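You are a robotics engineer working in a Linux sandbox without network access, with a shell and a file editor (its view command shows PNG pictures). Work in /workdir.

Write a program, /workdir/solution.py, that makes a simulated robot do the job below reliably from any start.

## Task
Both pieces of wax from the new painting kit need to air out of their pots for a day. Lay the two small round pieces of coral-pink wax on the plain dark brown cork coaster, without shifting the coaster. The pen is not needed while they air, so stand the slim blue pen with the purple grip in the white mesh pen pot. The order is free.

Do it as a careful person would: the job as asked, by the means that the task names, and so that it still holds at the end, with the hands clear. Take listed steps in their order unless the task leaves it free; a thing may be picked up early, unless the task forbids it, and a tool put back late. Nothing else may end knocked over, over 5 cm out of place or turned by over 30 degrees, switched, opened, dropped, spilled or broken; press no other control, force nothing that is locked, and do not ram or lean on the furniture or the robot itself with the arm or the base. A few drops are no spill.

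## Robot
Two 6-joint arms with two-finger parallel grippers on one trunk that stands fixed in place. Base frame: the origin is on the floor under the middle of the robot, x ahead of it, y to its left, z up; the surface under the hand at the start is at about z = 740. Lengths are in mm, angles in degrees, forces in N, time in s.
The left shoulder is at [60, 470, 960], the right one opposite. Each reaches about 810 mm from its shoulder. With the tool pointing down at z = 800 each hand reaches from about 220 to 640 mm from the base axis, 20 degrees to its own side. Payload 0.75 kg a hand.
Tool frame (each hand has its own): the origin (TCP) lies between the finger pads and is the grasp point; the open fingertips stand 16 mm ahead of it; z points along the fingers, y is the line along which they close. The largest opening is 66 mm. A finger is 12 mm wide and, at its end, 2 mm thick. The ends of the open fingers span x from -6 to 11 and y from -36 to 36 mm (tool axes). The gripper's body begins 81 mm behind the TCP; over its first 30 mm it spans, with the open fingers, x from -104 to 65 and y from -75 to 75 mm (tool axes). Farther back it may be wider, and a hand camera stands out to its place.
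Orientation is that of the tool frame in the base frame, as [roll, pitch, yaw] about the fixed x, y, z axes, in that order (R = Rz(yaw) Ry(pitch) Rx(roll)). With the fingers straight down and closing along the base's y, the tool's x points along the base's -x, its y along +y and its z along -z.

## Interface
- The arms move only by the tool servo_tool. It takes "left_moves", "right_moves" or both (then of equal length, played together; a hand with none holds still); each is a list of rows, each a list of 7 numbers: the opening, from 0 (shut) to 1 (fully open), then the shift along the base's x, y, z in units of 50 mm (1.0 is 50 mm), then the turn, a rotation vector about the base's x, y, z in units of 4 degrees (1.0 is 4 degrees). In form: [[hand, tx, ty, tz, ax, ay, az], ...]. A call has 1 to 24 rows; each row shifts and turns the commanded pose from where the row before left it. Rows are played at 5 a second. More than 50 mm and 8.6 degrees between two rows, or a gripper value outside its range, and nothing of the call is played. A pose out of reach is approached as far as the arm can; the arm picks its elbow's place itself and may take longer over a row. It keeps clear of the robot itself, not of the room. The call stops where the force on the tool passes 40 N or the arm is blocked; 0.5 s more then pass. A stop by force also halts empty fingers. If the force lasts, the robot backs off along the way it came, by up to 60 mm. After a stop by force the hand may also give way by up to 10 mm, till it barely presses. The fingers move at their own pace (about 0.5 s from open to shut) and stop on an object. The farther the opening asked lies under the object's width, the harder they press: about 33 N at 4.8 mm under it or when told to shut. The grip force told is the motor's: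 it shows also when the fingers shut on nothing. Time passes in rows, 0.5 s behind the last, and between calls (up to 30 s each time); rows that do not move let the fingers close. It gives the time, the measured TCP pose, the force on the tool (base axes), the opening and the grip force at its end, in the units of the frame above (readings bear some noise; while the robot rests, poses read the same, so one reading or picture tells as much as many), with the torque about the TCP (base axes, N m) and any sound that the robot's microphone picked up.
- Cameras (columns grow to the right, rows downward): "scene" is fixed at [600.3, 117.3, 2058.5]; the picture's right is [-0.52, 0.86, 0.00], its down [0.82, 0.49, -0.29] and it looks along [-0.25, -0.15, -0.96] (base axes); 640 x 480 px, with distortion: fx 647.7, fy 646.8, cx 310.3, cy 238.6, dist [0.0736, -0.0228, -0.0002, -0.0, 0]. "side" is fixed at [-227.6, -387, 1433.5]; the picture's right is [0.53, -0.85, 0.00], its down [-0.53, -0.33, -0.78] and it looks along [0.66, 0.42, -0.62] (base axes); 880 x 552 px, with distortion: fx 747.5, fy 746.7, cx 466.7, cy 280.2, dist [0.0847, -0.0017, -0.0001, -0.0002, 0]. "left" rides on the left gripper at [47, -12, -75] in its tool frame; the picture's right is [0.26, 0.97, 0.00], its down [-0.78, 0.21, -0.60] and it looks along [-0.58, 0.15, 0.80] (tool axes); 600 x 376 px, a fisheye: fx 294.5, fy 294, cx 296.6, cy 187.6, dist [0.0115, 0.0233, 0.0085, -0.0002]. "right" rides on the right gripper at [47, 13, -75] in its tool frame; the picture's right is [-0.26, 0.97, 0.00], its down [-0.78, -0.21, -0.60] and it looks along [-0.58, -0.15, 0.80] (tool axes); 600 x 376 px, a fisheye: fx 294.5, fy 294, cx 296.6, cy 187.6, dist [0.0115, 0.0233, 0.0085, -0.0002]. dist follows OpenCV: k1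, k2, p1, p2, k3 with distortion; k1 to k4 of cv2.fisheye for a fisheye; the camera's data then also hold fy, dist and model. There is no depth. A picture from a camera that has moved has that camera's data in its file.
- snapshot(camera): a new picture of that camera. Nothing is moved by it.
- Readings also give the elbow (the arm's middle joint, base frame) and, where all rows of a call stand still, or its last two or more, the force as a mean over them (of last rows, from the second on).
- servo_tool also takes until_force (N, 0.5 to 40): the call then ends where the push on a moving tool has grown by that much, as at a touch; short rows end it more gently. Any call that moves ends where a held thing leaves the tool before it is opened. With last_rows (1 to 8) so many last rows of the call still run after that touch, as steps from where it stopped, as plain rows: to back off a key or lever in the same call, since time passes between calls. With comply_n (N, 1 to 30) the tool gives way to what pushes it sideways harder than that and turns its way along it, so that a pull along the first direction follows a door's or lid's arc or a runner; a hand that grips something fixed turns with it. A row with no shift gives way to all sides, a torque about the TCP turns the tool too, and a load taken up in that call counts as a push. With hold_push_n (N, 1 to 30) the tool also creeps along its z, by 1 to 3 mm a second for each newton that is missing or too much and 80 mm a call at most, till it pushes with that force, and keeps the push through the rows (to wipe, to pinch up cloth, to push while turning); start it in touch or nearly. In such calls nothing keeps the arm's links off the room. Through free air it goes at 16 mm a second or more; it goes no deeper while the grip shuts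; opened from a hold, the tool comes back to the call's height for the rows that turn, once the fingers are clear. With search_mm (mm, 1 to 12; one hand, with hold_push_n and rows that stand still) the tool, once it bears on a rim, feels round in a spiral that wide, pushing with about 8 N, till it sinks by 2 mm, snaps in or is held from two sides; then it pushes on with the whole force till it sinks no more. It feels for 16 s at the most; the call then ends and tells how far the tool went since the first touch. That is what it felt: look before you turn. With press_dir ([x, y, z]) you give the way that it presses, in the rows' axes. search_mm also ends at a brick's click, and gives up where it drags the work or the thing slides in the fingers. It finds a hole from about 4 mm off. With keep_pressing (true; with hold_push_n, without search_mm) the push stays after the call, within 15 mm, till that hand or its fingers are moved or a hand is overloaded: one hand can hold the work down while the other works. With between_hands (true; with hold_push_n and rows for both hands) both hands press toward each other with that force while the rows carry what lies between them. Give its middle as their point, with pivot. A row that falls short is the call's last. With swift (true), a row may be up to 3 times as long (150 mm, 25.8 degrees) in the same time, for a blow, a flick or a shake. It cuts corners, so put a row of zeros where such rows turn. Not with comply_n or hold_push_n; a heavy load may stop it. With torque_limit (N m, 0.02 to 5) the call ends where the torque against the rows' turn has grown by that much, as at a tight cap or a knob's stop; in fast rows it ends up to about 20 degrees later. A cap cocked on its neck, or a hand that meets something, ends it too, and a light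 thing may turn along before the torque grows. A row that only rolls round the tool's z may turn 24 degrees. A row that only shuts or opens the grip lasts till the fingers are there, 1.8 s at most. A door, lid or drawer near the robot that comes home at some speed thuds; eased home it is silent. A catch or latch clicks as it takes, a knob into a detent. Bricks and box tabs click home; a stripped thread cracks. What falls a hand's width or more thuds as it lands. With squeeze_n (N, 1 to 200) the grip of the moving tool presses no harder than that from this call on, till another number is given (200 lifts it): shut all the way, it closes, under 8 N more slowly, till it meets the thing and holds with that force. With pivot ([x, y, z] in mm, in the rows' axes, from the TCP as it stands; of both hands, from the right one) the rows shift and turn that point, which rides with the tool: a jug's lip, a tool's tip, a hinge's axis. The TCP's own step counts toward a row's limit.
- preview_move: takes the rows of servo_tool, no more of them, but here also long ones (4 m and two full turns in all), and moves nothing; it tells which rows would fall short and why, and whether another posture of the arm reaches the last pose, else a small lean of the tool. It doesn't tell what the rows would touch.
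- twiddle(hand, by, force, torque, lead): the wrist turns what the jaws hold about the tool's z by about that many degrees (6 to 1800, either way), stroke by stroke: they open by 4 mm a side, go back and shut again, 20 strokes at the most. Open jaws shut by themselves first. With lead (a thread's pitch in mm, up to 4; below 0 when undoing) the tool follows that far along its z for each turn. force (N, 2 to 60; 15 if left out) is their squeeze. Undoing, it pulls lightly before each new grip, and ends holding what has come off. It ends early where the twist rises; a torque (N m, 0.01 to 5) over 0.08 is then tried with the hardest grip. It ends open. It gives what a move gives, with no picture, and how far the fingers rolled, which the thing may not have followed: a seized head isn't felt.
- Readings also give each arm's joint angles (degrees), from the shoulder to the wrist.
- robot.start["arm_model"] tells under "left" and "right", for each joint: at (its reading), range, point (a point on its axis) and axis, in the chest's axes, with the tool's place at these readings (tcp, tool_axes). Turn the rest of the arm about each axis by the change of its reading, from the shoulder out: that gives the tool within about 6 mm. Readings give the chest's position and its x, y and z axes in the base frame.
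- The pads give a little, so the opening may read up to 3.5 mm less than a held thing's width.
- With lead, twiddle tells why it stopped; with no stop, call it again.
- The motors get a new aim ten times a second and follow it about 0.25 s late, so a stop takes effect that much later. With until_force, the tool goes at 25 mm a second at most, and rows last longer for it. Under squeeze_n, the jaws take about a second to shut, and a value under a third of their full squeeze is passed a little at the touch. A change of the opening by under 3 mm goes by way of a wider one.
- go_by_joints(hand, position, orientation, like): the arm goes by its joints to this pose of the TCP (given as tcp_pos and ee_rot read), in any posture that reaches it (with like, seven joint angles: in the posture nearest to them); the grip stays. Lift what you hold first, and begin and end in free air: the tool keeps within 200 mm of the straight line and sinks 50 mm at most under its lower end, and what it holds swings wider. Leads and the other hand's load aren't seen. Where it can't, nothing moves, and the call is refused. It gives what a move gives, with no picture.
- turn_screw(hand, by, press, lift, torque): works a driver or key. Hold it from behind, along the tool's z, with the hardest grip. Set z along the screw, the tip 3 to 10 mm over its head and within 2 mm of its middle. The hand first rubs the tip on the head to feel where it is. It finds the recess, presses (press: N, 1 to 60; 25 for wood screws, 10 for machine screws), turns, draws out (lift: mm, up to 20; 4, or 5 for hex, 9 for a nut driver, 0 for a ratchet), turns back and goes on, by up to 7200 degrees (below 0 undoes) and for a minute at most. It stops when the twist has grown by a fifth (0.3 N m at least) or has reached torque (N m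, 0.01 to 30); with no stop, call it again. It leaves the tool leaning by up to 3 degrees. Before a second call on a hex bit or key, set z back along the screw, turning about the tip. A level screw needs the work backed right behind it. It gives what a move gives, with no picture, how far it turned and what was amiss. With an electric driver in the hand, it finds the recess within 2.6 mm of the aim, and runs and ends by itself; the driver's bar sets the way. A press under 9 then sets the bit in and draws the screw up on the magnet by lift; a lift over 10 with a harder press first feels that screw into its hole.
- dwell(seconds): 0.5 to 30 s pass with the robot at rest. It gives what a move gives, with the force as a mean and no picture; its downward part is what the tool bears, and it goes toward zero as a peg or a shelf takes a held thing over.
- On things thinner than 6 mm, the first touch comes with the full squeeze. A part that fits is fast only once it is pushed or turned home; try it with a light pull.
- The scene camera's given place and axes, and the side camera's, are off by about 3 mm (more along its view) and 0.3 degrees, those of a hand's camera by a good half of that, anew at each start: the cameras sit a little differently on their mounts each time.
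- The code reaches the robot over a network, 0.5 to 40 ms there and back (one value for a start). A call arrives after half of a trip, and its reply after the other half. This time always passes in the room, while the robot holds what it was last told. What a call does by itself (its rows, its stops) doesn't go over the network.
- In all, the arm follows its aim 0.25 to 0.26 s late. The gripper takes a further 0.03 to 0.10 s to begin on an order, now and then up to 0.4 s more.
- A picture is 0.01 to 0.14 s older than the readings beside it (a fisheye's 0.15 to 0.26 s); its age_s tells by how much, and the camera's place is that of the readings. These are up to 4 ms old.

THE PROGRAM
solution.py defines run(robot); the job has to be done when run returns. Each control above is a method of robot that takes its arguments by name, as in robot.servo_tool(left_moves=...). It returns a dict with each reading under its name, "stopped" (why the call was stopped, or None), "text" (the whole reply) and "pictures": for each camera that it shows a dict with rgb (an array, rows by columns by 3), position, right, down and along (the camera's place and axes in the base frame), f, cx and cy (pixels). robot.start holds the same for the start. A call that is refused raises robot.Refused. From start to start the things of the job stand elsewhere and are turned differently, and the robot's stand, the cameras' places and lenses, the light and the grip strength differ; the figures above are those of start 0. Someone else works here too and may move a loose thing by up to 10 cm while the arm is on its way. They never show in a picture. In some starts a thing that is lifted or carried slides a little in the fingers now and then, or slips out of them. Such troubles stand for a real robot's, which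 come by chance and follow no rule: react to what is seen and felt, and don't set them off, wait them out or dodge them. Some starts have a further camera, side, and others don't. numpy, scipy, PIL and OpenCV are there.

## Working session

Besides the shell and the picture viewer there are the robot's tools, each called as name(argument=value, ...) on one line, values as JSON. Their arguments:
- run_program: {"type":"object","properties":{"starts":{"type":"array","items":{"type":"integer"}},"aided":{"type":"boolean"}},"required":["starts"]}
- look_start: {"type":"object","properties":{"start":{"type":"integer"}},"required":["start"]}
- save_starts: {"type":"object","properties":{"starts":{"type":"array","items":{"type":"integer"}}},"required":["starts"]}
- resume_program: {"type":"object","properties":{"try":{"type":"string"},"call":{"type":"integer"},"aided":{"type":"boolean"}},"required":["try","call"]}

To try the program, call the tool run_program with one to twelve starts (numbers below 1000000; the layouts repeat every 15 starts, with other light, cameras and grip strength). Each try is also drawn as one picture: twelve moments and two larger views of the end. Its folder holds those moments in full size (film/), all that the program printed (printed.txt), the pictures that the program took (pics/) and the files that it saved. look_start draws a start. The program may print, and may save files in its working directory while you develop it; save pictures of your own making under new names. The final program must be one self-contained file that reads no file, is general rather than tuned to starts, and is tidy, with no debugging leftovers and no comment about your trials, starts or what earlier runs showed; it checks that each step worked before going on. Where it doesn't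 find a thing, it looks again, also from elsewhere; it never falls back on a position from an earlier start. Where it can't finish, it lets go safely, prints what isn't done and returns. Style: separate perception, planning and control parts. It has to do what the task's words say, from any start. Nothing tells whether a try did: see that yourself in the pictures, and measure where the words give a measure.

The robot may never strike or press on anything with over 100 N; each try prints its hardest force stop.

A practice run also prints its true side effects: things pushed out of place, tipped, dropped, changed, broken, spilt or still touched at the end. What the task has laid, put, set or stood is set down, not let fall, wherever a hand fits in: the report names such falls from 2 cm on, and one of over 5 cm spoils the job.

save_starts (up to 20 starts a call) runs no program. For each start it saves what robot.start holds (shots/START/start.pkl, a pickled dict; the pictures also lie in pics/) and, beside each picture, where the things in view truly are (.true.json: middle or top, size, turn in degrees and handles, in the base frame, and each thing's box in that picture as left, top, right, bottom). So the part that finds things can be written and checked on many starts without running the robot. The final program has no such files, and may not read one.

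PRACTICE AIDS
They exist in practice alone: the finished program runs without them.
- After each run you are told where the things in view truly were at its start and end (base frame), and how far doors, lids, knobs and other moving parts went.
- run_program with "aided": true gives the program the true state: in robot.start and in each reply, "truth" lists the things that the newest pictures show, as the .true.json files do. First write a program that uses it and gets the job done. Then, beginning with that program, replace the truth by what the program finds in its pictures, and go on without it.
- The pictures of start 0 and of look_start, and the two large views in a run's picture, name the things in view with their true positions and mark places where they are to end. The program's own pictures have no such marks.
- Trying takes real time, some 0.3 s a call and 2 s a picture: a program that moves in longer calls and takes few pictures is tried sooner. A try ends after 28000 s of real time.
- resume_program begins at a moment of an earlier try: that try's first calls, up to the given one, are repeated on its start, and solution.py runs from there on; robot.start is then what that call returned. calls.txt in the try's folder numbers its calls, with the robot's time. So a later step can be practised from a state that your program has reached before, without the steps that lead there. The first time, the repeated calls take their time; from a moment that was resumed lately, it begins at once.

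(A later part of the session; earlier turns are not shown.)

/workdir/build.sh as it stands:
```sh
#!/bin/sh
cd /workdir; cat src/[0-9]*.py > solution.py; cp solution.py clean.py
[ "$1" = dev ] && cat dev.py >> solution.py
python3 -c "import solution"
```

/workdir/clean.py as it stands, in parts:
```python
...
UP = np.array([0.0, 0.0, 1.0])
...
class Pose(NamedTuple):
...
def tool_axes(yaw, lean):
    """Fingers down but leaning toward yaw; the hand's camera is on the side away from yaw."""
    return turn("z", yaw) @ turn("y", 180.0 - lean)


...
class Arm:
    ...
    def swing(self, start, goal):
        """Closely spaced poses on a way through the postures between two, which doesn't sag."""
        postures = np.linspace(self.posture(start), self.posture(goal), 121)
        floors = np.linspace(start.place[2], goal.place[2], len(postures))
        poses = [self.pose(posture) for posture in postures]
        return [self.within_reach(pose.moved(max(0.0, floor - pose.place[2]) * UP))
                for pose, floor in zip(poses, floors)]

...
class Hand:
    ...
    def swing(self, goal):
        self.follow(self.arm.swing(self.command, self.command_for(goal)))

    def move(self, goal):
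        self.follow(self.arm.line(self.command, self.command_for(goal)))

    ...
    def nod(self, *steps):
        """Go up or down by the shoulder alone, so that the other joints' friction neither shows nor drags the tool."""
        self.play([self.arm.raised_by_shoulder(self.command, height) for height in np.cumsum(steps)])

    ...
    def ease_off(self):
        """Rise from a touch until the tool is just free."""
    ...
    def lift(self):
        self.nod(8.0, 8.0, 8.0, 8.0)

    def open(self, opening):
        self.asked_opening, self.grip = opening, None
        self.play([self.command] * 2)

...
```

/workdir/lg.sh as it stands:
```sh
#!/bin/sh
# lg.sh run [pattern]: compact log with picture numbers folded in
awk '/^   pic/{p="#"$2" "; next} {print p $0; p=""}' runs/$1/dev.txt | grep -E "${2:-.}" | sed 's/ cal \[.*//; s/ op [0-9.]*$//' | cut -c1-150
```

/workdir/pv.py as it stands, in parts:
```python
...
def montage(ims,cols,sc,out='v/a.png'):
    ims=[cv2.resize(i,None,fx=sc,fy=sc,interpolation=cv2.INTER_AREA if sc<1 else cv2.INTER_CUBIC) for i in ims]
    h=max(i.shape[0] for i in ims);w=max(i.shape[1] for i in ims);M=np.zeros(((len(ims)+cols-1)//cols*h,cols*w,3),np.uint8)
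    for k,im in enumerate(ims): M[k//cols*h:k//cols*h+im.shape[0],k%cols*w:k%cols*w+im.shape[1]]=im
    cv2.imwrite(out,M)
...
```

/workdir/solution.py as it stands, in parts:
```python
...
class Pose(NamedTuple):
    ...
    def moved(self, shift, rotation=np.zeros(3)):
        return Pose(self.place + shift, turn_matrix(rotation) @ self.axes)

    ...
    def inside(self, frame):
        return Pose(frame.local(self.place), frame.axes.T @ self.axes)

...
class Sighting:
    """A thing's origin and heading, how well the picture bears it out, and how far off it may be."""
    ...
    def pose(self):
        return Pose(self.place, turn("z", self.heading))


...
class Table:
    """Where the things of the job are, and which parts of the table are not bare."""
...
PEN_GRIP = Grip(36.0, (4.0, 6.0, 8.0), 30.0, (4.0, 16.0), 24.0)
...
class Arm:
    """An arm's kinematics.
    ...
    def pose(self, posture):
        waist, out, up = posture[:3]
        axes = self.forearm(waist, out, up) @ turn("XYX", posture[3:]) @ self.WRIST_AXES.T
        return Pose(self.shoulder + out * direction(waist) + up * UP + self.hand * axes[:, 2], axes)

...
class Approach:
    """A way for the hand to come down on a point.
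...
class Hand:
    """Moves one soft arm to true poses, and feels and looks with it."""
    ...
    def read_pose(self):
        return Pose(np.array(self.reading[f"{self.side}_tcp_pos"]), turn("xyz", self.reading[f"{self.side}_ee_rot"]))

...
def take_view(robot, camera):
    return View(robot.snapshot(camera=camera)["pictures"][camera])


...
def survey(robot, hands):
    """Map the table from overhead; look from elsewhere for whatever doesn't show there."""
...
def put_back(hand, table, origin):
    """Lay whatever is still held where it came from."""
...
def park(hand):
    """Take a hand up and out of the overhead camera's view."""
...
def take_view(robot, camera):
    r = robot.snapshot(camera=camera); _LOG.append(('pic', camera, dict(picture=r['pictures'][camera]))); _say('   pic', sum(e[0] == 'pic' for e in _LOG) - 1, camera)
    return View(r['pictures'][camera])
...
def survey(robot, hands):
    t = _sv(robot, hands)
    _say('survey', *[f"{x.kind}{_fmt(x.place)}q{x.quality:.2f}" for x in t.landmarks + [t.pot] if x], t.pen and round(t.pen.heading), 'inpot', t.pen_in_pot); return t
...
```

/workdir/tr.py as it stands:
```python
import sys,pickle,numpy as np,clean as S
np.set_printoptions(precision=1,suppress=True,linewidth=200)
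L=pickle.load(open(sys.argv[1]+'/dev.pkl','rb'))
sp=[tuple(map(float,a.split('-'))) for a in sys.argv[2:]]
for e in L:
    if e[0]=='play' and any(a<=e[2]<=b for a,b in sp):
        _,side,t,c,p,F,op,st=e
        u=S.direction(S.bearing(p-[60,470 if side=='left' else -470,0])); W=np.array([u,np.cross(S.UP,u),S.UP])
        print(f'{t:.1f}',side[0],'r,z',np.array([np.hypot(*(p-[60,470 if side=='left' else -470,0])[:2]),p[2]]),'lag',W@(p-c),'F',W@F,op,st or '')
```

run_program(starts=[14,12,29,44], aided=true)

```text
start 14: the program ran to its end; ended at 142 s after 143 calls; force stops 0; side effects: none; picture: runs/015_start14/film.png
truly, at the start (base frame, mm): piece of pink wax middle [305.0, 185.0, 743.0], turned -117.0 degrees; round cork coaster middle [385.0, 172.0, 742.0], turned 91.0 degrees; piece of pink wax middle [286.0, 30.0, 743.0], turned 10.0 degrees; blue drill pen middle [286.0, -229.0, 746.0], turned 96.0 degrees; pen pot top [517.0, -208.0, 744.0], turned -69.0 degrees; clear wax pot middle [498.0, 240.0, 747.0], turned -90.0 degrees; white drill tray middle [520.0, 135.0, 745.0], turned -96.0 degrees; lid of the clear wax pot middle [370.0, 350.0, 744.0], turned -90.0 degrees; clear wax pot middle [515.0, 285.0, 747.0], turned -90.0 degrees; multi-placer of the blue drill pen middle [280.0, -169.0, 744.0], turned 96.0 degrees; small glazed dish middle [502.0, 22.0, 748.0], turned -90.0 degrees; lid of the clear wax pot middle [400.0, 400.0, 744.0], turned -90.0 degrees; pen pot middle [517.0, -208.0, 789.0], turned -69.0 degrees; long drawstring middle [588.0, 309.0, 747.0]; cream drawstring pouch middle [548.0, 378.0, 753.0]; short drawstring middle [619.0, 339.0, 757.0]
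truly, at the end (base frame, mm): piece of pink wax middle [396.0, 161.0, 748.0], turned -154.0 degrees; round cork coaster middle [385.0, 172.0, 742.0], turned 91.0 degrees; piece of pink wax middle [373.0, 187.0, 748.0], turned 32.0 degrees; blue drill pen middle [518.0, -205.0, 791.0], turned -44.0 degrees; pen pot top [517.0, -208.0, 744.0], turned -69.0 degrees; multi-placer of the pink drill pen middle [350.0, -410.0, 744.0], turned -90.0 degrees; pink drill pen middle [350.0, -350.0, 746.0], turned -90.0 degrees; lid of the clear wax pot middle [400.0, 400.0, 744.0], turned -90.0 degrees; lid of the clear wax pot middle [370.0, 350.0, 744.0], turned -90.0 degrees; blue flat-backed gem middle [491.0, -420.0, 744.0], turned -90.0 degrees; yellow flat-backed gem middle [494.0, -447.0, 744.0], turned -90.0 degrees; red flat-backed gem middle [487.0, -393.0, 744.0], turned -90.0 degrees; green drill tray middle [500.0, -420.0, 745.0], turned -82.0 degrees; purple flat-backed gem middle [510.0, -423.0, 744.0], turned -90.0 degrees; orange flat-backed gem middle [513.0, -450.0, 744.0], turned -90.0 degrees; green flat-backed gem middle [506.0, -396.0, 744.0], turned -90.0 degrees
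truly, parts that move: upper arm of the tweezers turns from 0 (shut) to 3 (open) degrees: -0 at the start, -0 to -0 on the way, -0 at the end
Done.

start 12: the program ran to its end; ended at 166 s after 172 calls; force stops 0; side effects: none; picture: runs/015_start12/film.png
truly, at the start (base frame, mm): piece of pink wax middle [395.0, 142.0, 743.0], turned -27.0 degrees; round cork coaster middle [306.0, 160.0, 742.0], turned 7.0 degrees; piece of pink wax middle [429.0, -39.0, 743.0], turned -160.0 degrees; blue drill pen middle [324.0, -121.0, 746.0], turned -155.0 degrees; pen pot top [528.0, -165.0, 744.0], turned -159.0 degrees; white drill tray middle [520.0, 185.0, 745.0], turned -96.0 degrees; small glazed dish middle [502.0, 72.0, 748.0], turned -90.0 degrees; clear wax pot middle [498.0, 290.0, 747.0], turned -90.0 degrees; multi-placer of the blue drill pen middle [270.0, -147.0, 744.0], turned -155.0 degrees; clear wax pot middle [515.0, 335.0, 747.0], turned -90.0 degrees; pen pot middle [528.0, -165.0, 789.0], turned -159.0 degrees; lid of the clear wax pot middle [370.0, 400.0, 744.0], turned -90.0 degrees; pink drill pen middle [350.0, -300.0, 746.0], turned -90.0 degrees; long drawstring middle [588.0, 359.0, 747.0]; black pointed tweezers middle [657.0, 120.0, 740.0], turned -90.0 degrees; upper arm of the tweezers middle [670.0, 120.0, 743.0], turned to -0.0 degrees (shut 0.0, open 3.0)
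truly, at the end (base frame, mm): piece of pink wax middle [292.0, 175.0, 748.0], turned -35.0 degrees; round cork coaster middle [306.0, 160.0, 742.0], turned 7.0 degrees; piece of pink wax middle [317.0, 147.0, 748.0], turned -74.0 degrees; blue drill pen middle [534.0, -167.0, 799.0], turned 147.0 degrees; pen pot top [528.0, -165.0, 744.0], turned -159.0 degrees; lid of the clear wax pot middle [370.0, 400.0, 744.0], turned -90.0 degrees; lid of the clear wax pot middle [400.0, 450.0, 744.0], turned -90.0 degrees; multi-placer of the pink drill pen middle [350.0, -360.0, 744.0], turned -90.0 degrees; pink drill pen middle [350.0, -300.0, 746.0], turned -90.0 degrees; yellow flat-backed gem middle [494.0, -397.0, 744.0], turned -90.0 degrees; blue flat-backed gem middle [491.0, -370.0, 744.0], turned -90.0 degrees; gummed plywood gem blank middle [510.0, -495.0, 742.0], turned -90.0 degrees; orange flat-backed gem middle [513.0, -400.0, 744.0], turned -90.0 degrees; green drill tray middle [500.0, -370.0, 745.0], turned -82.0 degrees; red flat-backed gem middle [487.0, -343.0, 744.0], turned -90.0 degrees; purple flat-backed gem middle [510.0, -373.0, 744.0], turned -90.0 degrees
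truly, parts that move: upper arm of the tweezers turns from 0 (shut) to 3 (open) degrees: -0 at the start, -0 to -0 on the way, -0 at the end
Setback with the wax: the wax is not where it was
Done.

start 29: the program ran to its end; ended at 130 s after 135 calls; force stops 0; side effects: none; picture: runs/015_start29/film.png
truly, at the start (base frame, mm): piece of pink wax middle [305.0, 185.0, 743.0], turned -117.0 degrees; round cork coaster middle [385.0, 172.0, 742.0], turned 91.0 degrees; piece of pink wax middle [286.0, 30.0, 743.0], turned 10.0 degrees; blue drill pen middle [286.0, -229.0, 746.0], turned 96.0 degrees; pen pot top [517.0, -208.0, 744.0], turned -69.0 degrees; multi-placer of the blue drill pen middle [280.0, -169.0, 744.0], turned 96.0 degrees; white drill tray middle [520.0, 135.0, 745.0], turned -96.0 degrees; small glazed dish middle [502.0, 22.0, 748.0], turned -90.0 degrees; clear wax pot middle [498.0, 240.0, 747.0], turned -90.0 degrees; pen pot middle [517.0, -208.0, 789.0], turned -69.0 degrees; lid of the clear wax pot middle [370.0, 350.0, 744.0], turned -90.0 degrees; clear wax pot middle [515.0, 285.0, 747.0], turned -90.0 degrees; pink drill pen middle [350.0, -350.0, 746.0], turned -90.0 degrees; lid of the clear wax pot middle [400.0, 400.0, 744.0], turned -90.0 degrees; long drawstring middle [588.0, 309.0, 747.0]; multi-placer of the pink drill pen middle [350.0, -410.0, 744.0], turned -90.0 degrees
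truly, at the end (base frame, mm): piece of pink wax middle [396.0, 159.0, 748.0], turned -154.0 degrees; round cork coaster middle [385.0, 172.0, 742.0], turned 91.0 degrees; piece of pink wax middle [372.0, 186.0, 748.0], turned 31.0 degrees; blue drill pen middle [523.0, -210.0, 799.0], turned 168.0 degrees; pen pot top [517.0, -208.0, 744.0], turned -69.0 degrees; multi-placer of the pink drill pen middle [350.0, -410.0, 744.0], turned -90.0 degrees; pink drill pen middle [350.0, -350.0, 746.0], turned -90.0 degrees; lid of the clear wax pot middle [400.0, 400.0, 744.0], turned -90.0 degrees; lid of the clear wax pot middle [370.0, 350.0, 744.0], turned -90.0 degrees; yellow flat-backed gem middle [494.0, -447.0, 744.0], turned -90.0 degrees; blue flat-backed gem middle [491.0, -420.0, 744.0], turned -90.0 degrees; red flat-backed gem middle [487.0, -393.0, 744.0], turned -90.0 degrees; green drill tray middle [500.0, -420.0, 745.0], turned -82.0 degrees; orange flat-backed gem middle [513.0, -450.0, 744.0], turned -90.0 degrees; purple flat-backed gem middle [510.0, -423.0, 744.0], turned -90.0 degrees; green flat-backed gem middle [506.0, -396.0, 744.0], turned -90.0 degrees
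truly, parts that move: upper arm of the tweezers turns from 0 (shut) to 3 (open) degrees: -0 at the start, -0 to -0 on the way, -0 at the end
Done.

start 44: the program ran to its end; ended at 166 s after 174 calls; force stops 0; side effects: none; picture: runs/015_start44/film.png
truly, at the start (base frame, mm): piece of pink wax middle [305.0, 185.0, 743.0], turned -117.0 degrees; round cork coaster middle [385.0, 172.0, 742.0], turned 91.0 degrees; piece of pink wax middle [286.0, 30.0, 743.0], turned 10.0 degrees; blue drill pen middle [286.0, -229.0, 746.0], turned 96.0 degrees; pen pot top [517.0, -208.0, 744.0], turned -69.0 degrees; pen pot middle [517.0, -208.0, 789.0], turned -69.0 degrees; multi-placer of the blue drill pen middle [280.0, -169.0, 744.0], turned 96.0 degrees; clear wax pot middle [498.0, 240.0, 747.0], turned -90.0 degrees; white drill tray middle [520.0, 135.0, 745.0], turned -96.0 degrees; clear wax pot middle [515.0, 285.0, 747.0], turned -90.0 degrees; small glazed dish middle [502.0, 22.0, 748.0], turned -90.0 degrees; lid of the clear wax pot middle [370.0, 350.0, 744.0], turned -90.0 degrees; pink drill pen middle [350.0, -350.0, 746.0], turned -90.0 degrees; lid of the clear wax pot middle [400.0, 400.0, 744.0], turned -90.0 degrees; long drawstring middle [588.0, 309.0, 747.0]; red flat-backed gem middle [487.0, -393.0, 744.0], turned -90.0 degrees
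truly, at the end (base frame, mm): piece of pink wax middle [400.0, 160.0, 748.0], turned -142.0 degrees; round cork coaster middle [385.0, 172.0, 742.0], turned 91.0 degrees; piece of pink wax middle [373.0, 186.0, 748.0], turned 30.0 degrees; blue drill pen middle [517.0, -206.0, 790.0], turned -41.0 degrees; multi-placer of the pink drill pen middle [350.0, -410.0, 744.0], turned -90.0 degrees; lid of the clear wax pot middle [400.0, 400.0, 744.0], turned -90.0 degrees; pink drill pen middle [350.0, -350.0, 746.0], turned -90.0 degrees; lid of the clear wax pot middle [370.0, 350.0, 744.0], turned -90.0 degrees; blue flat-backed gem middle [491.0, -420.0, 744.0], turned -90.0 degrees; yellow flat-backed gem middle [494.0, -447.0, 744.0], turned -90.0 degrees; red flat-backed gem middle [487.0, -393.0, 744.0], turned -90.0 degrees; green drill tray middle [500.0, -420.0, 745.0], turned -82.0 degrees; purple flat-backed gem middle [510.0, -423.0, 744.0], turned -90.0 degrees; orange flat-backed gem middle [513.0, -450.0, 744.0], turned -90.0 degrees; green flat-backed gem middle [506.0, -396.0, 744.0], turned -90.0 degrees; gummed plywood gem blank middle [510.0, -545.0, 742.0], turned -90.0 degrees
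truly, parts that move: upper arm of the tweezers turns from 0 (shut) to 3 (open) degrees: -0 at the start, -0 to -0 on the way, -0 at the end
Setback with the wax: the wax is not where it was
Done.
```

```bash
cd /workdir && ./build.sh dev && cat >> solution.py <<'E'

_main=_run
def _run(robot):
    arms=[Arm(robot.start,s) for s in('left','right')]; hands={a:Hand(robot,a) for a in arms}; hand=hands[arms[1]]
    table=Table(take_view(robot,'scene')); table.pot=Sighting('pot',np.array([515.5,-218.5,740.]))
    pen=Sighting('pen',np.array([284.5,-237.5,740.]),95.)
    a=Approach(arms[1],pen,np.array([-25.,0,0]),180.,-30.)
    hand.calibration.error=np.array([-4.7,-7.4,1.1,-2.8,1.8,0.1]); hand.command=hand.read_pose.moved([2.6,3,4])
    hand.lag=(np.array([0,0,-9.]),np.zeros(3)); hand.friction=[6.7,6.3,7.3]
    hand.held=pen.pose.inside(a.pose(1.)); hand.grip=PEN_GRIP; hand.asked_opening=0.
    put_back(hand,table,a); park(hand); survey(robot,hands)
E
```

```text
(no output)
```

resume_program(try="011_start14", call=123, aided=true)

```text
start 14: the program ran to its end; ended at 137 s after 10 calls; force stops 0; side effects: drill pen/cap was pushed out of place; drill pen/cap came off; picture: runs/016_start14/film.png
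truly, at the start (base frame, mm): piece of pink wax middle [305.0, 185.0, 743.0], turned -117.0 degrees; round cork coaster middle [385.0, 172.0, 742.0], turned 91.0 degrees; piece of pink wax middle [286.0, 30.0, 743.0], turned 10.0 degrees; blue drill pen middle [286.0, -229.0, 746.0], turned 96.0 degrees; pen pot top [517.0, -208.0, 744.0], turned -69.0 degrees; clear wax pot middle [498.0, 240.0, 747.0], turned -90.0 degrees; white drill tray middle [520.0, 135.0, 745.0], turned -96.0 degrees; lid of the clear wax pot middle [370.0, 350.0, 744.0], turned -90.0 degrees; clear wax pot middle [515.0, 285.0, 747.0], turned -90.0 degrees; multi-placer of the blue drill pen middle [280.0, -169.0, 744.0], turned 96.0 degrees; small glazed dish middle [502.0, 22.0, 748.0], turned -90.0 degrees; lid of the clear wax pot middle [400.0, 400.0, 744.0], turned -90.0 degrees; pen pot middle [517.0, -208.0, 789.0], turned -69.0 degrees; long drawstring middle [588.0, 309.0, 747.0]; cream drawstring pouch middle [548.0, 378.0, 753.0]; short drawstring middle [619.0, 339.0, 757.0]
truly, at the end (base frame, mm): piece of pink wax middle [396.0, 162.0, 748.0], turned -73.0 degrees; round cork coaster middle [385.0, 172.0, 742.0], turned 91.0 degrees; piece of pink wax middle [368.0, 185.0, 748.0], turned 32.0 degrees; blue drill pen middle [290.0, -188.0, 746.0], turned 99.0 degrees; pen pot top [517.0, -208.0, 744.0], turned -69.0 degrees; multi-placer of the pink drill pen middle [350.0, -410.0, 744.0], turned -90.0 degrees; pink drill pen middle [350.0, -350.0, 746.0], turned -90.0 degrees; lid of the clear wax pot middle [400.0, 400.0, 744.0], turned -90.0 degrees; lid of the clear wax pot middle [370.0, 350.0, 744.0], turned -90.0 degrees; blue flat-backed gem middle [491.0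, -420.0, 744.0], turned -90.0 degrees; yellow flat-backed gem middle [494.0, -447.0, 744.0], turned -90.0 degrees; red flat-backed gem middle [487.0, -393.0, 744.0], turned -90.0 degrees; green drill tray middle [500.0, -420.0, 745.0], turned -82.0 degrees; purple flat-backed gem middle [510.0, -423.0, 744.0], turned -90.0 degrees; orange flat-backed gem middle [513.0, -450.0, 744.0], turned -90.0 degrees; green flat-backed gem middle [506.0, -396.0, 744.0], turned -90.0 degrees
Putting it back was cut short: what was held has left the fingers
```

```bash
cd /workdir && ./lg.sh 016_start14 . | cut -c1-200; python3 tr.py runs/016_start14 120-140 | cut -c1-150; python3 - <<'E'
import cv2,glob,pv
f=sorted(glob.glob('runs/016_start14/film/*.png')); print([x[-10:] for x in f])
ims=[cv2.imread(x) for x in f]; print(ims[0].shape)
pv.montage([i[180:400,100:360] for i in ims[2:10]],4,1.3)
E
```

```text
#0 124 r lifted [297.7,-270.3,993.3] th 3.0
125 r move [297.7,-270.3,1001.1] err [-0.6,0.,-7.4] [0.2,-0.4,0.2] F [11.1,4.3,2.4]
126 r swing [278.,-163.1,1001.1] err [-2.7,-6.1,-6.1] [0.4,-1.4,0.2] F [-9.5,-8.2,-4.2]
129 r move [278.,-163.1,881.4] err [-2.7,-0.4,0.] [0.6,-1.8,0.1] F [3.1,0.1,6.9]
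move SETBACK what was held has left the fingers
133 r move [280.9,-217.5,975.] err [6.,5.,-9.7] [-0.6,1.9,0.1] F [0.5,1.8,-10.]
137 r swing [299.8,-470.2,1000.] err [8.,8.2,-4.1] [1.,4.8,0.9] F [3.7,1.9,-7.8]
#1 survey wax[393.9,151.9,745.]q0.87 wax[366.,174.6,745.]q0.81 coaster[383.2,160.7,740.]q0.76 pen[288.6,-198.1,740.]q0.64 pot[515.5,-218.5,740.]q0.58 
124.0 r r,z [317.3 992.2] lag [-3.5  0.3 -3.1] F [ 7.1 -2.6 -3.6] 4.8 
125.0 r r,z [316.8 992.6] lag [-0.4  0.4  1.6] F [11.2 -4.1  2.4] 4.8 
126.5 r r,z [376.1 993.9] lag [-6.5 -1.3  2.9] F [-12.1   3.2  -4.2] 4.8 
127.7 r r,z [376.5 994.1] lag [-6.1 -1.   3.1] F [-9.   1.8 -3.7] 5.5 
129.3 r r,z [380.7 880.3] lag [-1.9  2.1  9. ] F [ 1.8 -2.5  6.9] 5.5 
130.7 r r,z [342.  812.6] lag [0. 0. 0.] F [-1.3  0.1 -8.7] 0.0 stopped in row 5 (right hand): the held thing left the tool; the commanded pose is now
132.7 r r,z [349.7 964.2] lag [ 5.6  0.5 -0.7] F [  1.7   0.8 -10. ] 0.0 
136.6 r r,z [252.9 994.8] lag [5.6 7.5 4.9] F [ 3.8  1.7 -7.8] 0.0 
['0_120s.png', '1_120s.png', '2_122s.png', '3_122s.png', '4_129s.png', '5_129s.png', '6_137s.png', '7_137s.png', '8_137s.png', '9_137s.png', '0_137s.png', '1_137s.png']
(400, 640, 3)
```

View /workdir/v/a.png

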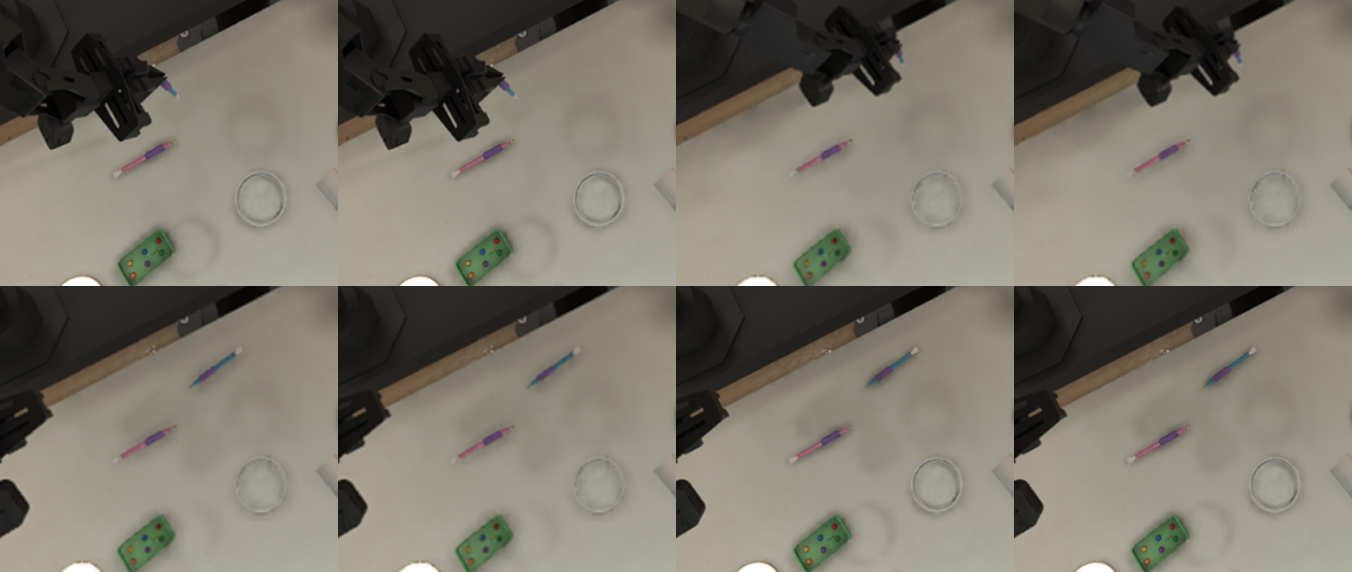

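```bash
cd /workdir && cat runs/016_start14/calls.txt | tail -12; cp clean.py solution.py; cat >> solution.py <<'E'

import pickle
def run(robot):
    arm=Arm(robot.start,'right'); h=Hand(robot,arm); h.open(66.)
    h.swing(Pose(np.array([330.,-220,880]),tool_axes(10.,-10.)))
    out={}
    for c in ('right','scene','side'):
        r=robot.snapshot(camera=c); out[c]=r['pictures'][c]
        for t in r.get('truth',[]):
            if 'blue dr' in str(t.get('name')) or 'cap' in str(t.get('name')): print(c,t)
    cv2.imwrite('o.png',out['right']['rgb'][:,:,::-1])
E
```

```text
122 120.4 s servo_tool
123 122.3 s servo_tool
124 122.3 s snapshot
125 124.0 s servo_tool
126 125.0 s servo_tool
127 126.5 s servo_tool
128 127.7 s servo_tool
129 129.3 s servo_tool
130 130.7 s servo_tool
131 132.7 s servo_tool
132 136.6 s servo_tool
133 136.6 s snapshot
```

resume_program(try="016_start14", call=133, aided=true)

```text
start 14: the program ran to its end; ended at 141 s after 5 calls; force stops 0; side effects: drill pen/cap was pushed out of place; drill pen/cap came off; picture: runs/017_start14/film.png
truly, at the start (base frame, mm): piece of pink wax middle [305.0, 185.0, 743.0], turned -117.0 degrees; round cork coaster middle [385.0, 172.0, 742.0], turned 91.0 degrees; piece of pink wax middle [286.0, 30.0, 743.0], turned 10.0 degrees; blue drill pen middle [286.0, -229.0, 746.0], turned 96.0 degrees; pen pot top [517.0, -208.0, 744.0], turned -69.0 degrees; clear wax pot middle [498.0, 240.0, 747.0], turned -90.0 degrees; white drill tray middle [520.0, 135.0, 745.0], turned -96.0 degrees; lid of the clear wax pot middle [370.0, 350.0, 744.0], turned -90.0 degrees; clear wax pot middle [515.0, 285.0, 747.0], turned -90.0 degrees; multi-placer of the blue drill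 pen middle [280.0, -169.0, 744.0], turned 96.0 degrees; small glazed dish middle [502.0, 22.0, 748.0], turned -90.0 degrees; lid of the clear wax pot middle [400.0, 400.0, 744.0], turned -90.0 degrees; pen pot middle [517.0, -208.0, 789.0], turned -69.0 degrees; long drawstring middle [588.0, 309.0, 747.0]; cream drawstring pouch middle [548.0, 378.0, 753.0]; short drawstring middle [619.0, 339.0, 757.0]
truly, at the end (base frame, mm): piece of pink wax middle [396.0, 162.0, 748.0], turned -73.0 degrees; round cork coaster middle [385.0, 172.0, 742.0], turned 91.0 degrees; piece of pink wax middle [368.0, 185.0, 748.0], turned 32.0 degrees; blue drill pen middle [290.0, -188.0, 746.0], turned 99.0 degrees; pen pot top [517.0, -208.0, 744.0], turned -69.0 degrees; multi-placer of the blue drill pen middle [280.0, -129.0, 744.0], turned 100.0 degrees; pink drill pen middle [350.0, -350.0, 746.0], turned -90.0 degrees; pen pot middle [517.0, -208.0, 789.0], turned -69.0 degrees; multi-placer of the pink drill pen middle [350.0, -410.0, 744.0], turned -90.0 degrees; red flat-backed gem middle [487.0, -393.0, 744.0], turned -90.0 degrees; green flat-backed gem middle [506.0, -396.0, 744.0], turned -90.0 degrees; blue flat-backed gem middle [491.0, -420.0, 744.0], turned -90.0 degrees; lid of the clear wax pot middle [400.0, 400.0, 744.0], turned -90.0 degrees; green drill tray middle [500.0, -420.0, 745.0], turned -82.0 degrees; lid of the clear wax pot middle [370.0, 350.0, 744.0], turned -90.0 degrees; purple flat-backed gem middle [510.0, -423.0, 744.0], turned -90.0 degrees
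right {'name': 'blue drill pen', 'centre': [290.0, -188.0, 746.0], 'size': [114.0, 14.0, 12.0], 'yaw': 99.0, 'tilt': 60, 'foot_top_z': [735.0, 757.0]}
right {'name': 'multi-placer of the blue drill pen', 'centre': [280.0, -129.0, 744.0], 'size': [16.0, 10.0, 8.0], 'yaw': 100.0, 'tilt': 18, 'foot_top_z': [738.0, 749.0]}
scene {'name': 'blue drill pen', 'centre': [290.0, -188.0, 746.0], 'size': [114.0, 14.0, 12.0], 'yaw': 99.0, 'tilt': 60, 'foot_top_z': [735.0, 757.0]}
scene {'name': 'multi-placer of the blue drill pen', 'centre': [280.0, -129.0, 744.0], 'size': [16.0, 10.0, 8.0], 'yaw': 100.0, 'tilt': 18, 'foot_top_z': [738.0, 749.0]}
side {'name': 'blue drill pen', 'centre': [290.0, -188.0, 746.0], 'size': [114.0, 14.0, 12.0], 'yaw': 99.0, 'tilt': 60, 'foot_top_z': [735.0, 757.0]}
side {'name': 'multi-placer of the blue drill pen', 'centre': [280.0, -129.0, 744.0], 'size': [16.0, 10.0, 8.0], 'yaw': 100.0, 'tilt': 18, 'foot_top_z': [738.0, 749.0]}
```

```bash
cd /workdir && ./lg.sh 011_start13 . | sed -n '/held pen/,$p' | cut -c1-130; python3 tr.py runs/011_start13 143-152 | cut -c1-100; grep -E ' (14[5-9]|150)\.[0-9] s' runs/011_start13/calls.txt; for r in runs/01[015]*; do grep -B1 -A3 '^rim (' $r/dev.txt | grep creep | sed "s|^|$r |" | cut -c1-150; done
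```

```text
#34 held pen ['[-2.2,-1.6,0.8]', '[0.4,-2.9,-1.3]']
131 r sight pot [0.4,-2.2,3.] 0.0 0.55 tool [21.4,38.1,230.6]
134 r move [566.4,-183.1,988.4] err [1.1,4.7,-4.6] [1.9,-0.6,1.2] F [-17.5,-15.9,-3.3]
135 r move [566.4,-183.1,968.4] err [1.8,4.5,1.] [2.2,-1.2,0.7] F [3.4,2.7,6.2]
136 r move [565.1,-181.3,952.5] err [0.5,-1.5,-0.5] [0.1,0.1,-0.1] F [1.8,1.5,4.2]
140 r creep False [564.8,-183.2,925.4] fric [5.6,6.2,4.2] dz 1.0 tipz 909.7 F [-8.1,-7.7,1.5]
141 r move [556.9,-178.,872.4] err [1.1,0.5,-1.4] [-0.4,-0.2,0.2] F [4.1,3.6,4.8]
#35 rim ('[0.,2.,-2.]', 0.7)
142 r move [554.7,-172.2,855.6] err [0.,-0.7,1.3] [0.1,-0.1,-0.] F [2.5,3.5,4.8]
147 r creep False [552.3,-174.7,843.7] fric [4.2,4.8,4.8] dz 0.1 tipz 827.9 F [-11.9,-13.4,3.1]
148 r opened 23.9 [552.,-174.4,843.3]
149 r lifted [553.5,-172.9,852.6] th 3.0
150 r move [523.3,-157.,902.] err [-0.2,0.5,-23.] [-1.8,1.5,0.1] F [12.1,12.8,-7.7]
152 r move [523.2,-156.5,975.] err [-0.4,0.8,-27.5] [-2.2,1.8,0.] F [0.2,-2.7,-7.8]
156 r swing [300.1,-470.3,1000.] err [1.2,2.4,-0.5] [0.8,1.,-0.5] F [12.5,0.8,3.6]
#38 survey wax[339.6,127.2,745.]q0.98 wax[310.9,149.7,745.]q0.86 coaster[331.5,132.,740.]q0.74 pot[545.5,-173.5,740.]q0.59 None in
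143.2 r r,z [582.8 852.4] lag [-1.1 -1.   6.2] F [3.5 1.3 4.2] 11.8 
143.9 r r,z [582.6 851.2] lag [-1.  -0.7  6.5] F [4.2 1.1 4.3] 11.8 
144.7 r r,z [581.8 847.6] lag [-1.5 -0.7  4.4] F [-6.7 -2.4  4.1] 11.8 
145.4 r r,z [581.2 845.4] lag [-1.8 -0.5  3.7] F [-8.5 -2.9  3. ] 11.8 
146.2 r r,z [581.1 844.5] lag [-1.6 -0.4  4.3] F [-9.9 -3.3  3.3] 11.8 
146.9 r r,z [579.8 840.8] lag [-2.6 -1.   2.1] F [-17.1  -5.4   3.1] 11.8 
148.0 r r,z [579.6 840.4] lag [-2.7 -0.6  1.7] F [-12.9  -3.    3. ] 23.9 
149.3 r r,z [581.7 849.7] lag [ -6.5  -1.5 -21.2] F [ 2.1 -0.1 -7.3] 23.9 
150.5 r r,z [565.1 876.1] lag [ -1.3  -0.7 -16.7] F [17.2  3.9 -7.7] 23.9 
151.8 r r,z [565.2 944.6] lag [ -1.3  -0.3 -21.2] F [-1.3 -2.3 -7.8] 23.9 
143 145.4 s servo_tool
144 146.2 s servo_tool
145 146.9 s servo_tool
146 148.0 s servo_tool
147 149.3 s servo_tool
148 150.5 s servo_tool
runs/010_start5 299 r creep False [555.2,-227.2,845.5] fric [3.4,5.7,5.5] dz 0.5 tipz 828.6 F [-2.7,-2.8,8.5]
runs/010_start6 133 r creep False [500.7,-198.2,847.3] fric [-1.3,5.7,5.5] dz 0.6 tipz 830.4 F [-6.5,-1.6,8.2]
runs/010_start7 305 r creep False [499.,-161.1,850.] fric [5.6,6.,4.5] dz -0.4 tipz 833.4 F [-8.6,-9.,3.1]
runs/010_start8 132 r creep False [443.7,-208.5,847.7] fric [2.8,5.6,5.2] dz -0.2 tipz 830.4 F [0.6,0.1,4.9]
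runs/011_start10 203 r creep False [659.,-293.5,839.2] fric [3.2,6.,5.1] dz 0.3 tipz 822.4 F [-2.5,-2.2,6.5]
runs/011_start11 131 r creep False [689.4,-199.,844.] fric [0.9,4.3,5.5] dz -1.0 tipz 828.1 F [-16.3,-8.6,4.1]
runs/011_start12 198 r creep False [537.1,-193.5,841.8] fric [3.8,6.1,5.7] dz 0.7 tipz 825.5 F [-6.2,-5.5,4.2]
runs/011_start13 147 r creep False [552.3,-174.7,843.7] fric [4.2,4.8,4.8] dz 0.1 tipz 827.9 F [-11.9,-13.4,3.1]
runs/011_start9 147 r creep False [558.,-244.1,855.5] fric [3.1,5.5,3.7] dz -0.1 tipz 839.1 F [-2.9,-1.4,2.8]
runs/015_start12 158 r creep False [538.6,-194.4,839.4] fric [2.5,6.4,5.7] dz -0.8 tipz 823.1 F [-7.4,-6.8,4.9]
runs/015_start14 133 r creep False [520.6,-226.2,844.9] fric [2.6,5.5,6.1] dz 0.2 tipz 828.3 F [0.2,-0.6,3.2]
runs/015_start29 122 r creep False [501.3,-208.3,851.8] fric [5.4,5.5,5.9] dz -0.2 tipz 835.1 F [-2.1,-2.2,5.]
runs/015_start44 158 r creep False [539.2,-211.9,839.8] fric [4.2,5.6,5.7] dz 0.4 tipz 823.0 F [-4.1,-5.,4.]
```

```bash
cd /workdir && cp clean.py solution.py; cat >> solution.py <<'E'

def run(robot):
    arm=Arm(robot.start,'right'); h=Hand(robot,arm); h.asked_opening=0.; o=[]
    for k in range(40):
        h.nod(-1.5); o.append((round(float(h.read_pose.place[2]),1),h.push))
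        if h.push>16: break
    print(o[::2],o[-1]); h.ease_off(); h.open(24.); h.lift(); h.move(h.pose.moved(-45.0 * h.pose.axes[:, 2] + 20.0 * UP)); park(h)
E
```

```text
(no output)
```

resume_program(try="011_start13", call=145)

```text
start 13: the program crashed; ended at 182 s after 47 calls; force stops 0; side effects: drill pen is still touched; picture: runs/018_start13/film.png
truly, at the start (base frame, mm): piece of pink wax middle [406.0, 253.0, 743.0], turned -31.0 degrees; round cork coaster middle [335.0, 137.0, 742.0], turned -145.0 degrees; piece of pink wax middle [394.0, 39.0, 743.0], turned -159.0 degrees; blue drill pen middle [400.0, -92.0, 746.0], turned 66.0 degrees; pen pot top [547.0, -165.0, 744.0], turned -120.0 degrees; multi-placer of the blue drill pen middle [424.0, -37.0, 744.0], turned 66.0 degrees; pen pot middle [547.0, -165.0, 789.0], turned -120.0 degrees; white drill tray middle [520.0, 185.0, 745.0], turned -96.0 degrees; small glazed dish middle [502.0, 72.0, 748.0], turned -90.0 degrees; clear wax pot middle [498.0, 290.0, 747.0], turned -90.0 degrees; pink drill pen middle [350.0, -300.0, 746.0], turned -90.0 degrees; clear wax pot middle [515.0, 335.0, 747.0], turned -90.0 degrees; lid of the clear wax pot middle [370.0, 400.0, 744.0], turned -90.0 degrees; red flat-backed gem middle [487.0, -343.0, 744.0], turned -90.0 degrees; multi-placer of the pink drill pen middle [350.0, -360.0, 744.0], turned -90.0 degrees; green flat-backed gem middle [506.0, -346.0, 744.0], turned -90.0 degrees
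truly, at the end (base frame, mm): piece of pink wax middle [345.0, 125.0, 748.0], turned -49.0 degrees; round cork coaster middle [335.0, 137.0, 742.0], turned -145.0 degrees; piece of pink wax middle [315.0, 148.0, 748.0], turned -138.0 degrees; blue drill pen middle [550.0, -167.0, 803.0], turned 162.0 degrees; pen pot top [546.0, -164.0, 744.0], turned -120.0 degrees; pen pot middle [546.0, -164.0, 789.0], turned -120.0 degrees; multi-placer of the blue drill pen middle [519.0, -156.0, 749.0], turned 161.0 degrees; cup of sealer middle [735.0, -225.0, 763.0], turned -90.0 degrees; green flat-backed gem middle [506.0, -346.0, 744.0], turned -90.0 degrees; red flat-backed gem middle [487.0, -343.0, 744.0], turned -90.0 degrees; green drill tray middle [500.0, -370.0, 745.0], turned -82.0 degrees; purple flat-backed gem middle [510.0, -373.0, 744.0], turned -90.0 degrees; blue flat-backed gem middle [491.0, -370.0, 744.0], turned -90.0 degrees; finished mini painting middle [670.0, -350.0, 742.0], turned -90.0 degrees; rolled painting canvas middle [732.0, -7.0, 763.0], its own corners [[921.0, 51.0, 775.0], [536.0, -23.0, 777.0], [542.0, -59.0, 771.0], [928.0, 14.0, 770.0]], 17% lying open; orange flat-backed gem middle [513.0, -400.0, 744.0], turned -90.0 degrees
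truly, parts that move: upper arm of the tweezers turns from 0 (shut) to 3 (open) degrees: -0 at the start, -0 to -0 on the way, -0 at the end
[(841.2, 4.1), (837.4, 3.6), (837.1, 5.2), (836.7, 6.1), (834.7, 6.8), (834.4, 7.4), (833.1, 8.7), (832.2, 9.6), (832.0, 12.5), (832.1, 15.4), (832.0, 16.7)] (832.0, 16.7)
Traceback (most recent call last):
  File "solution.py", line 1293, in run
    print(o[::2],o[-1]); h.ease_off(); h.open(24.); h.lift(); h.move(h.pose.moved(-45.0 * h.pose.axes[:, 2] + 20.0 * UP)); park(h)
                         ~~~~~~~~~~^^
  File "solution.py", line 1027, in ease_off
    raise Setback("the hand doesn't come free")
<run_path>.Setback: the hand doesn't come free
```

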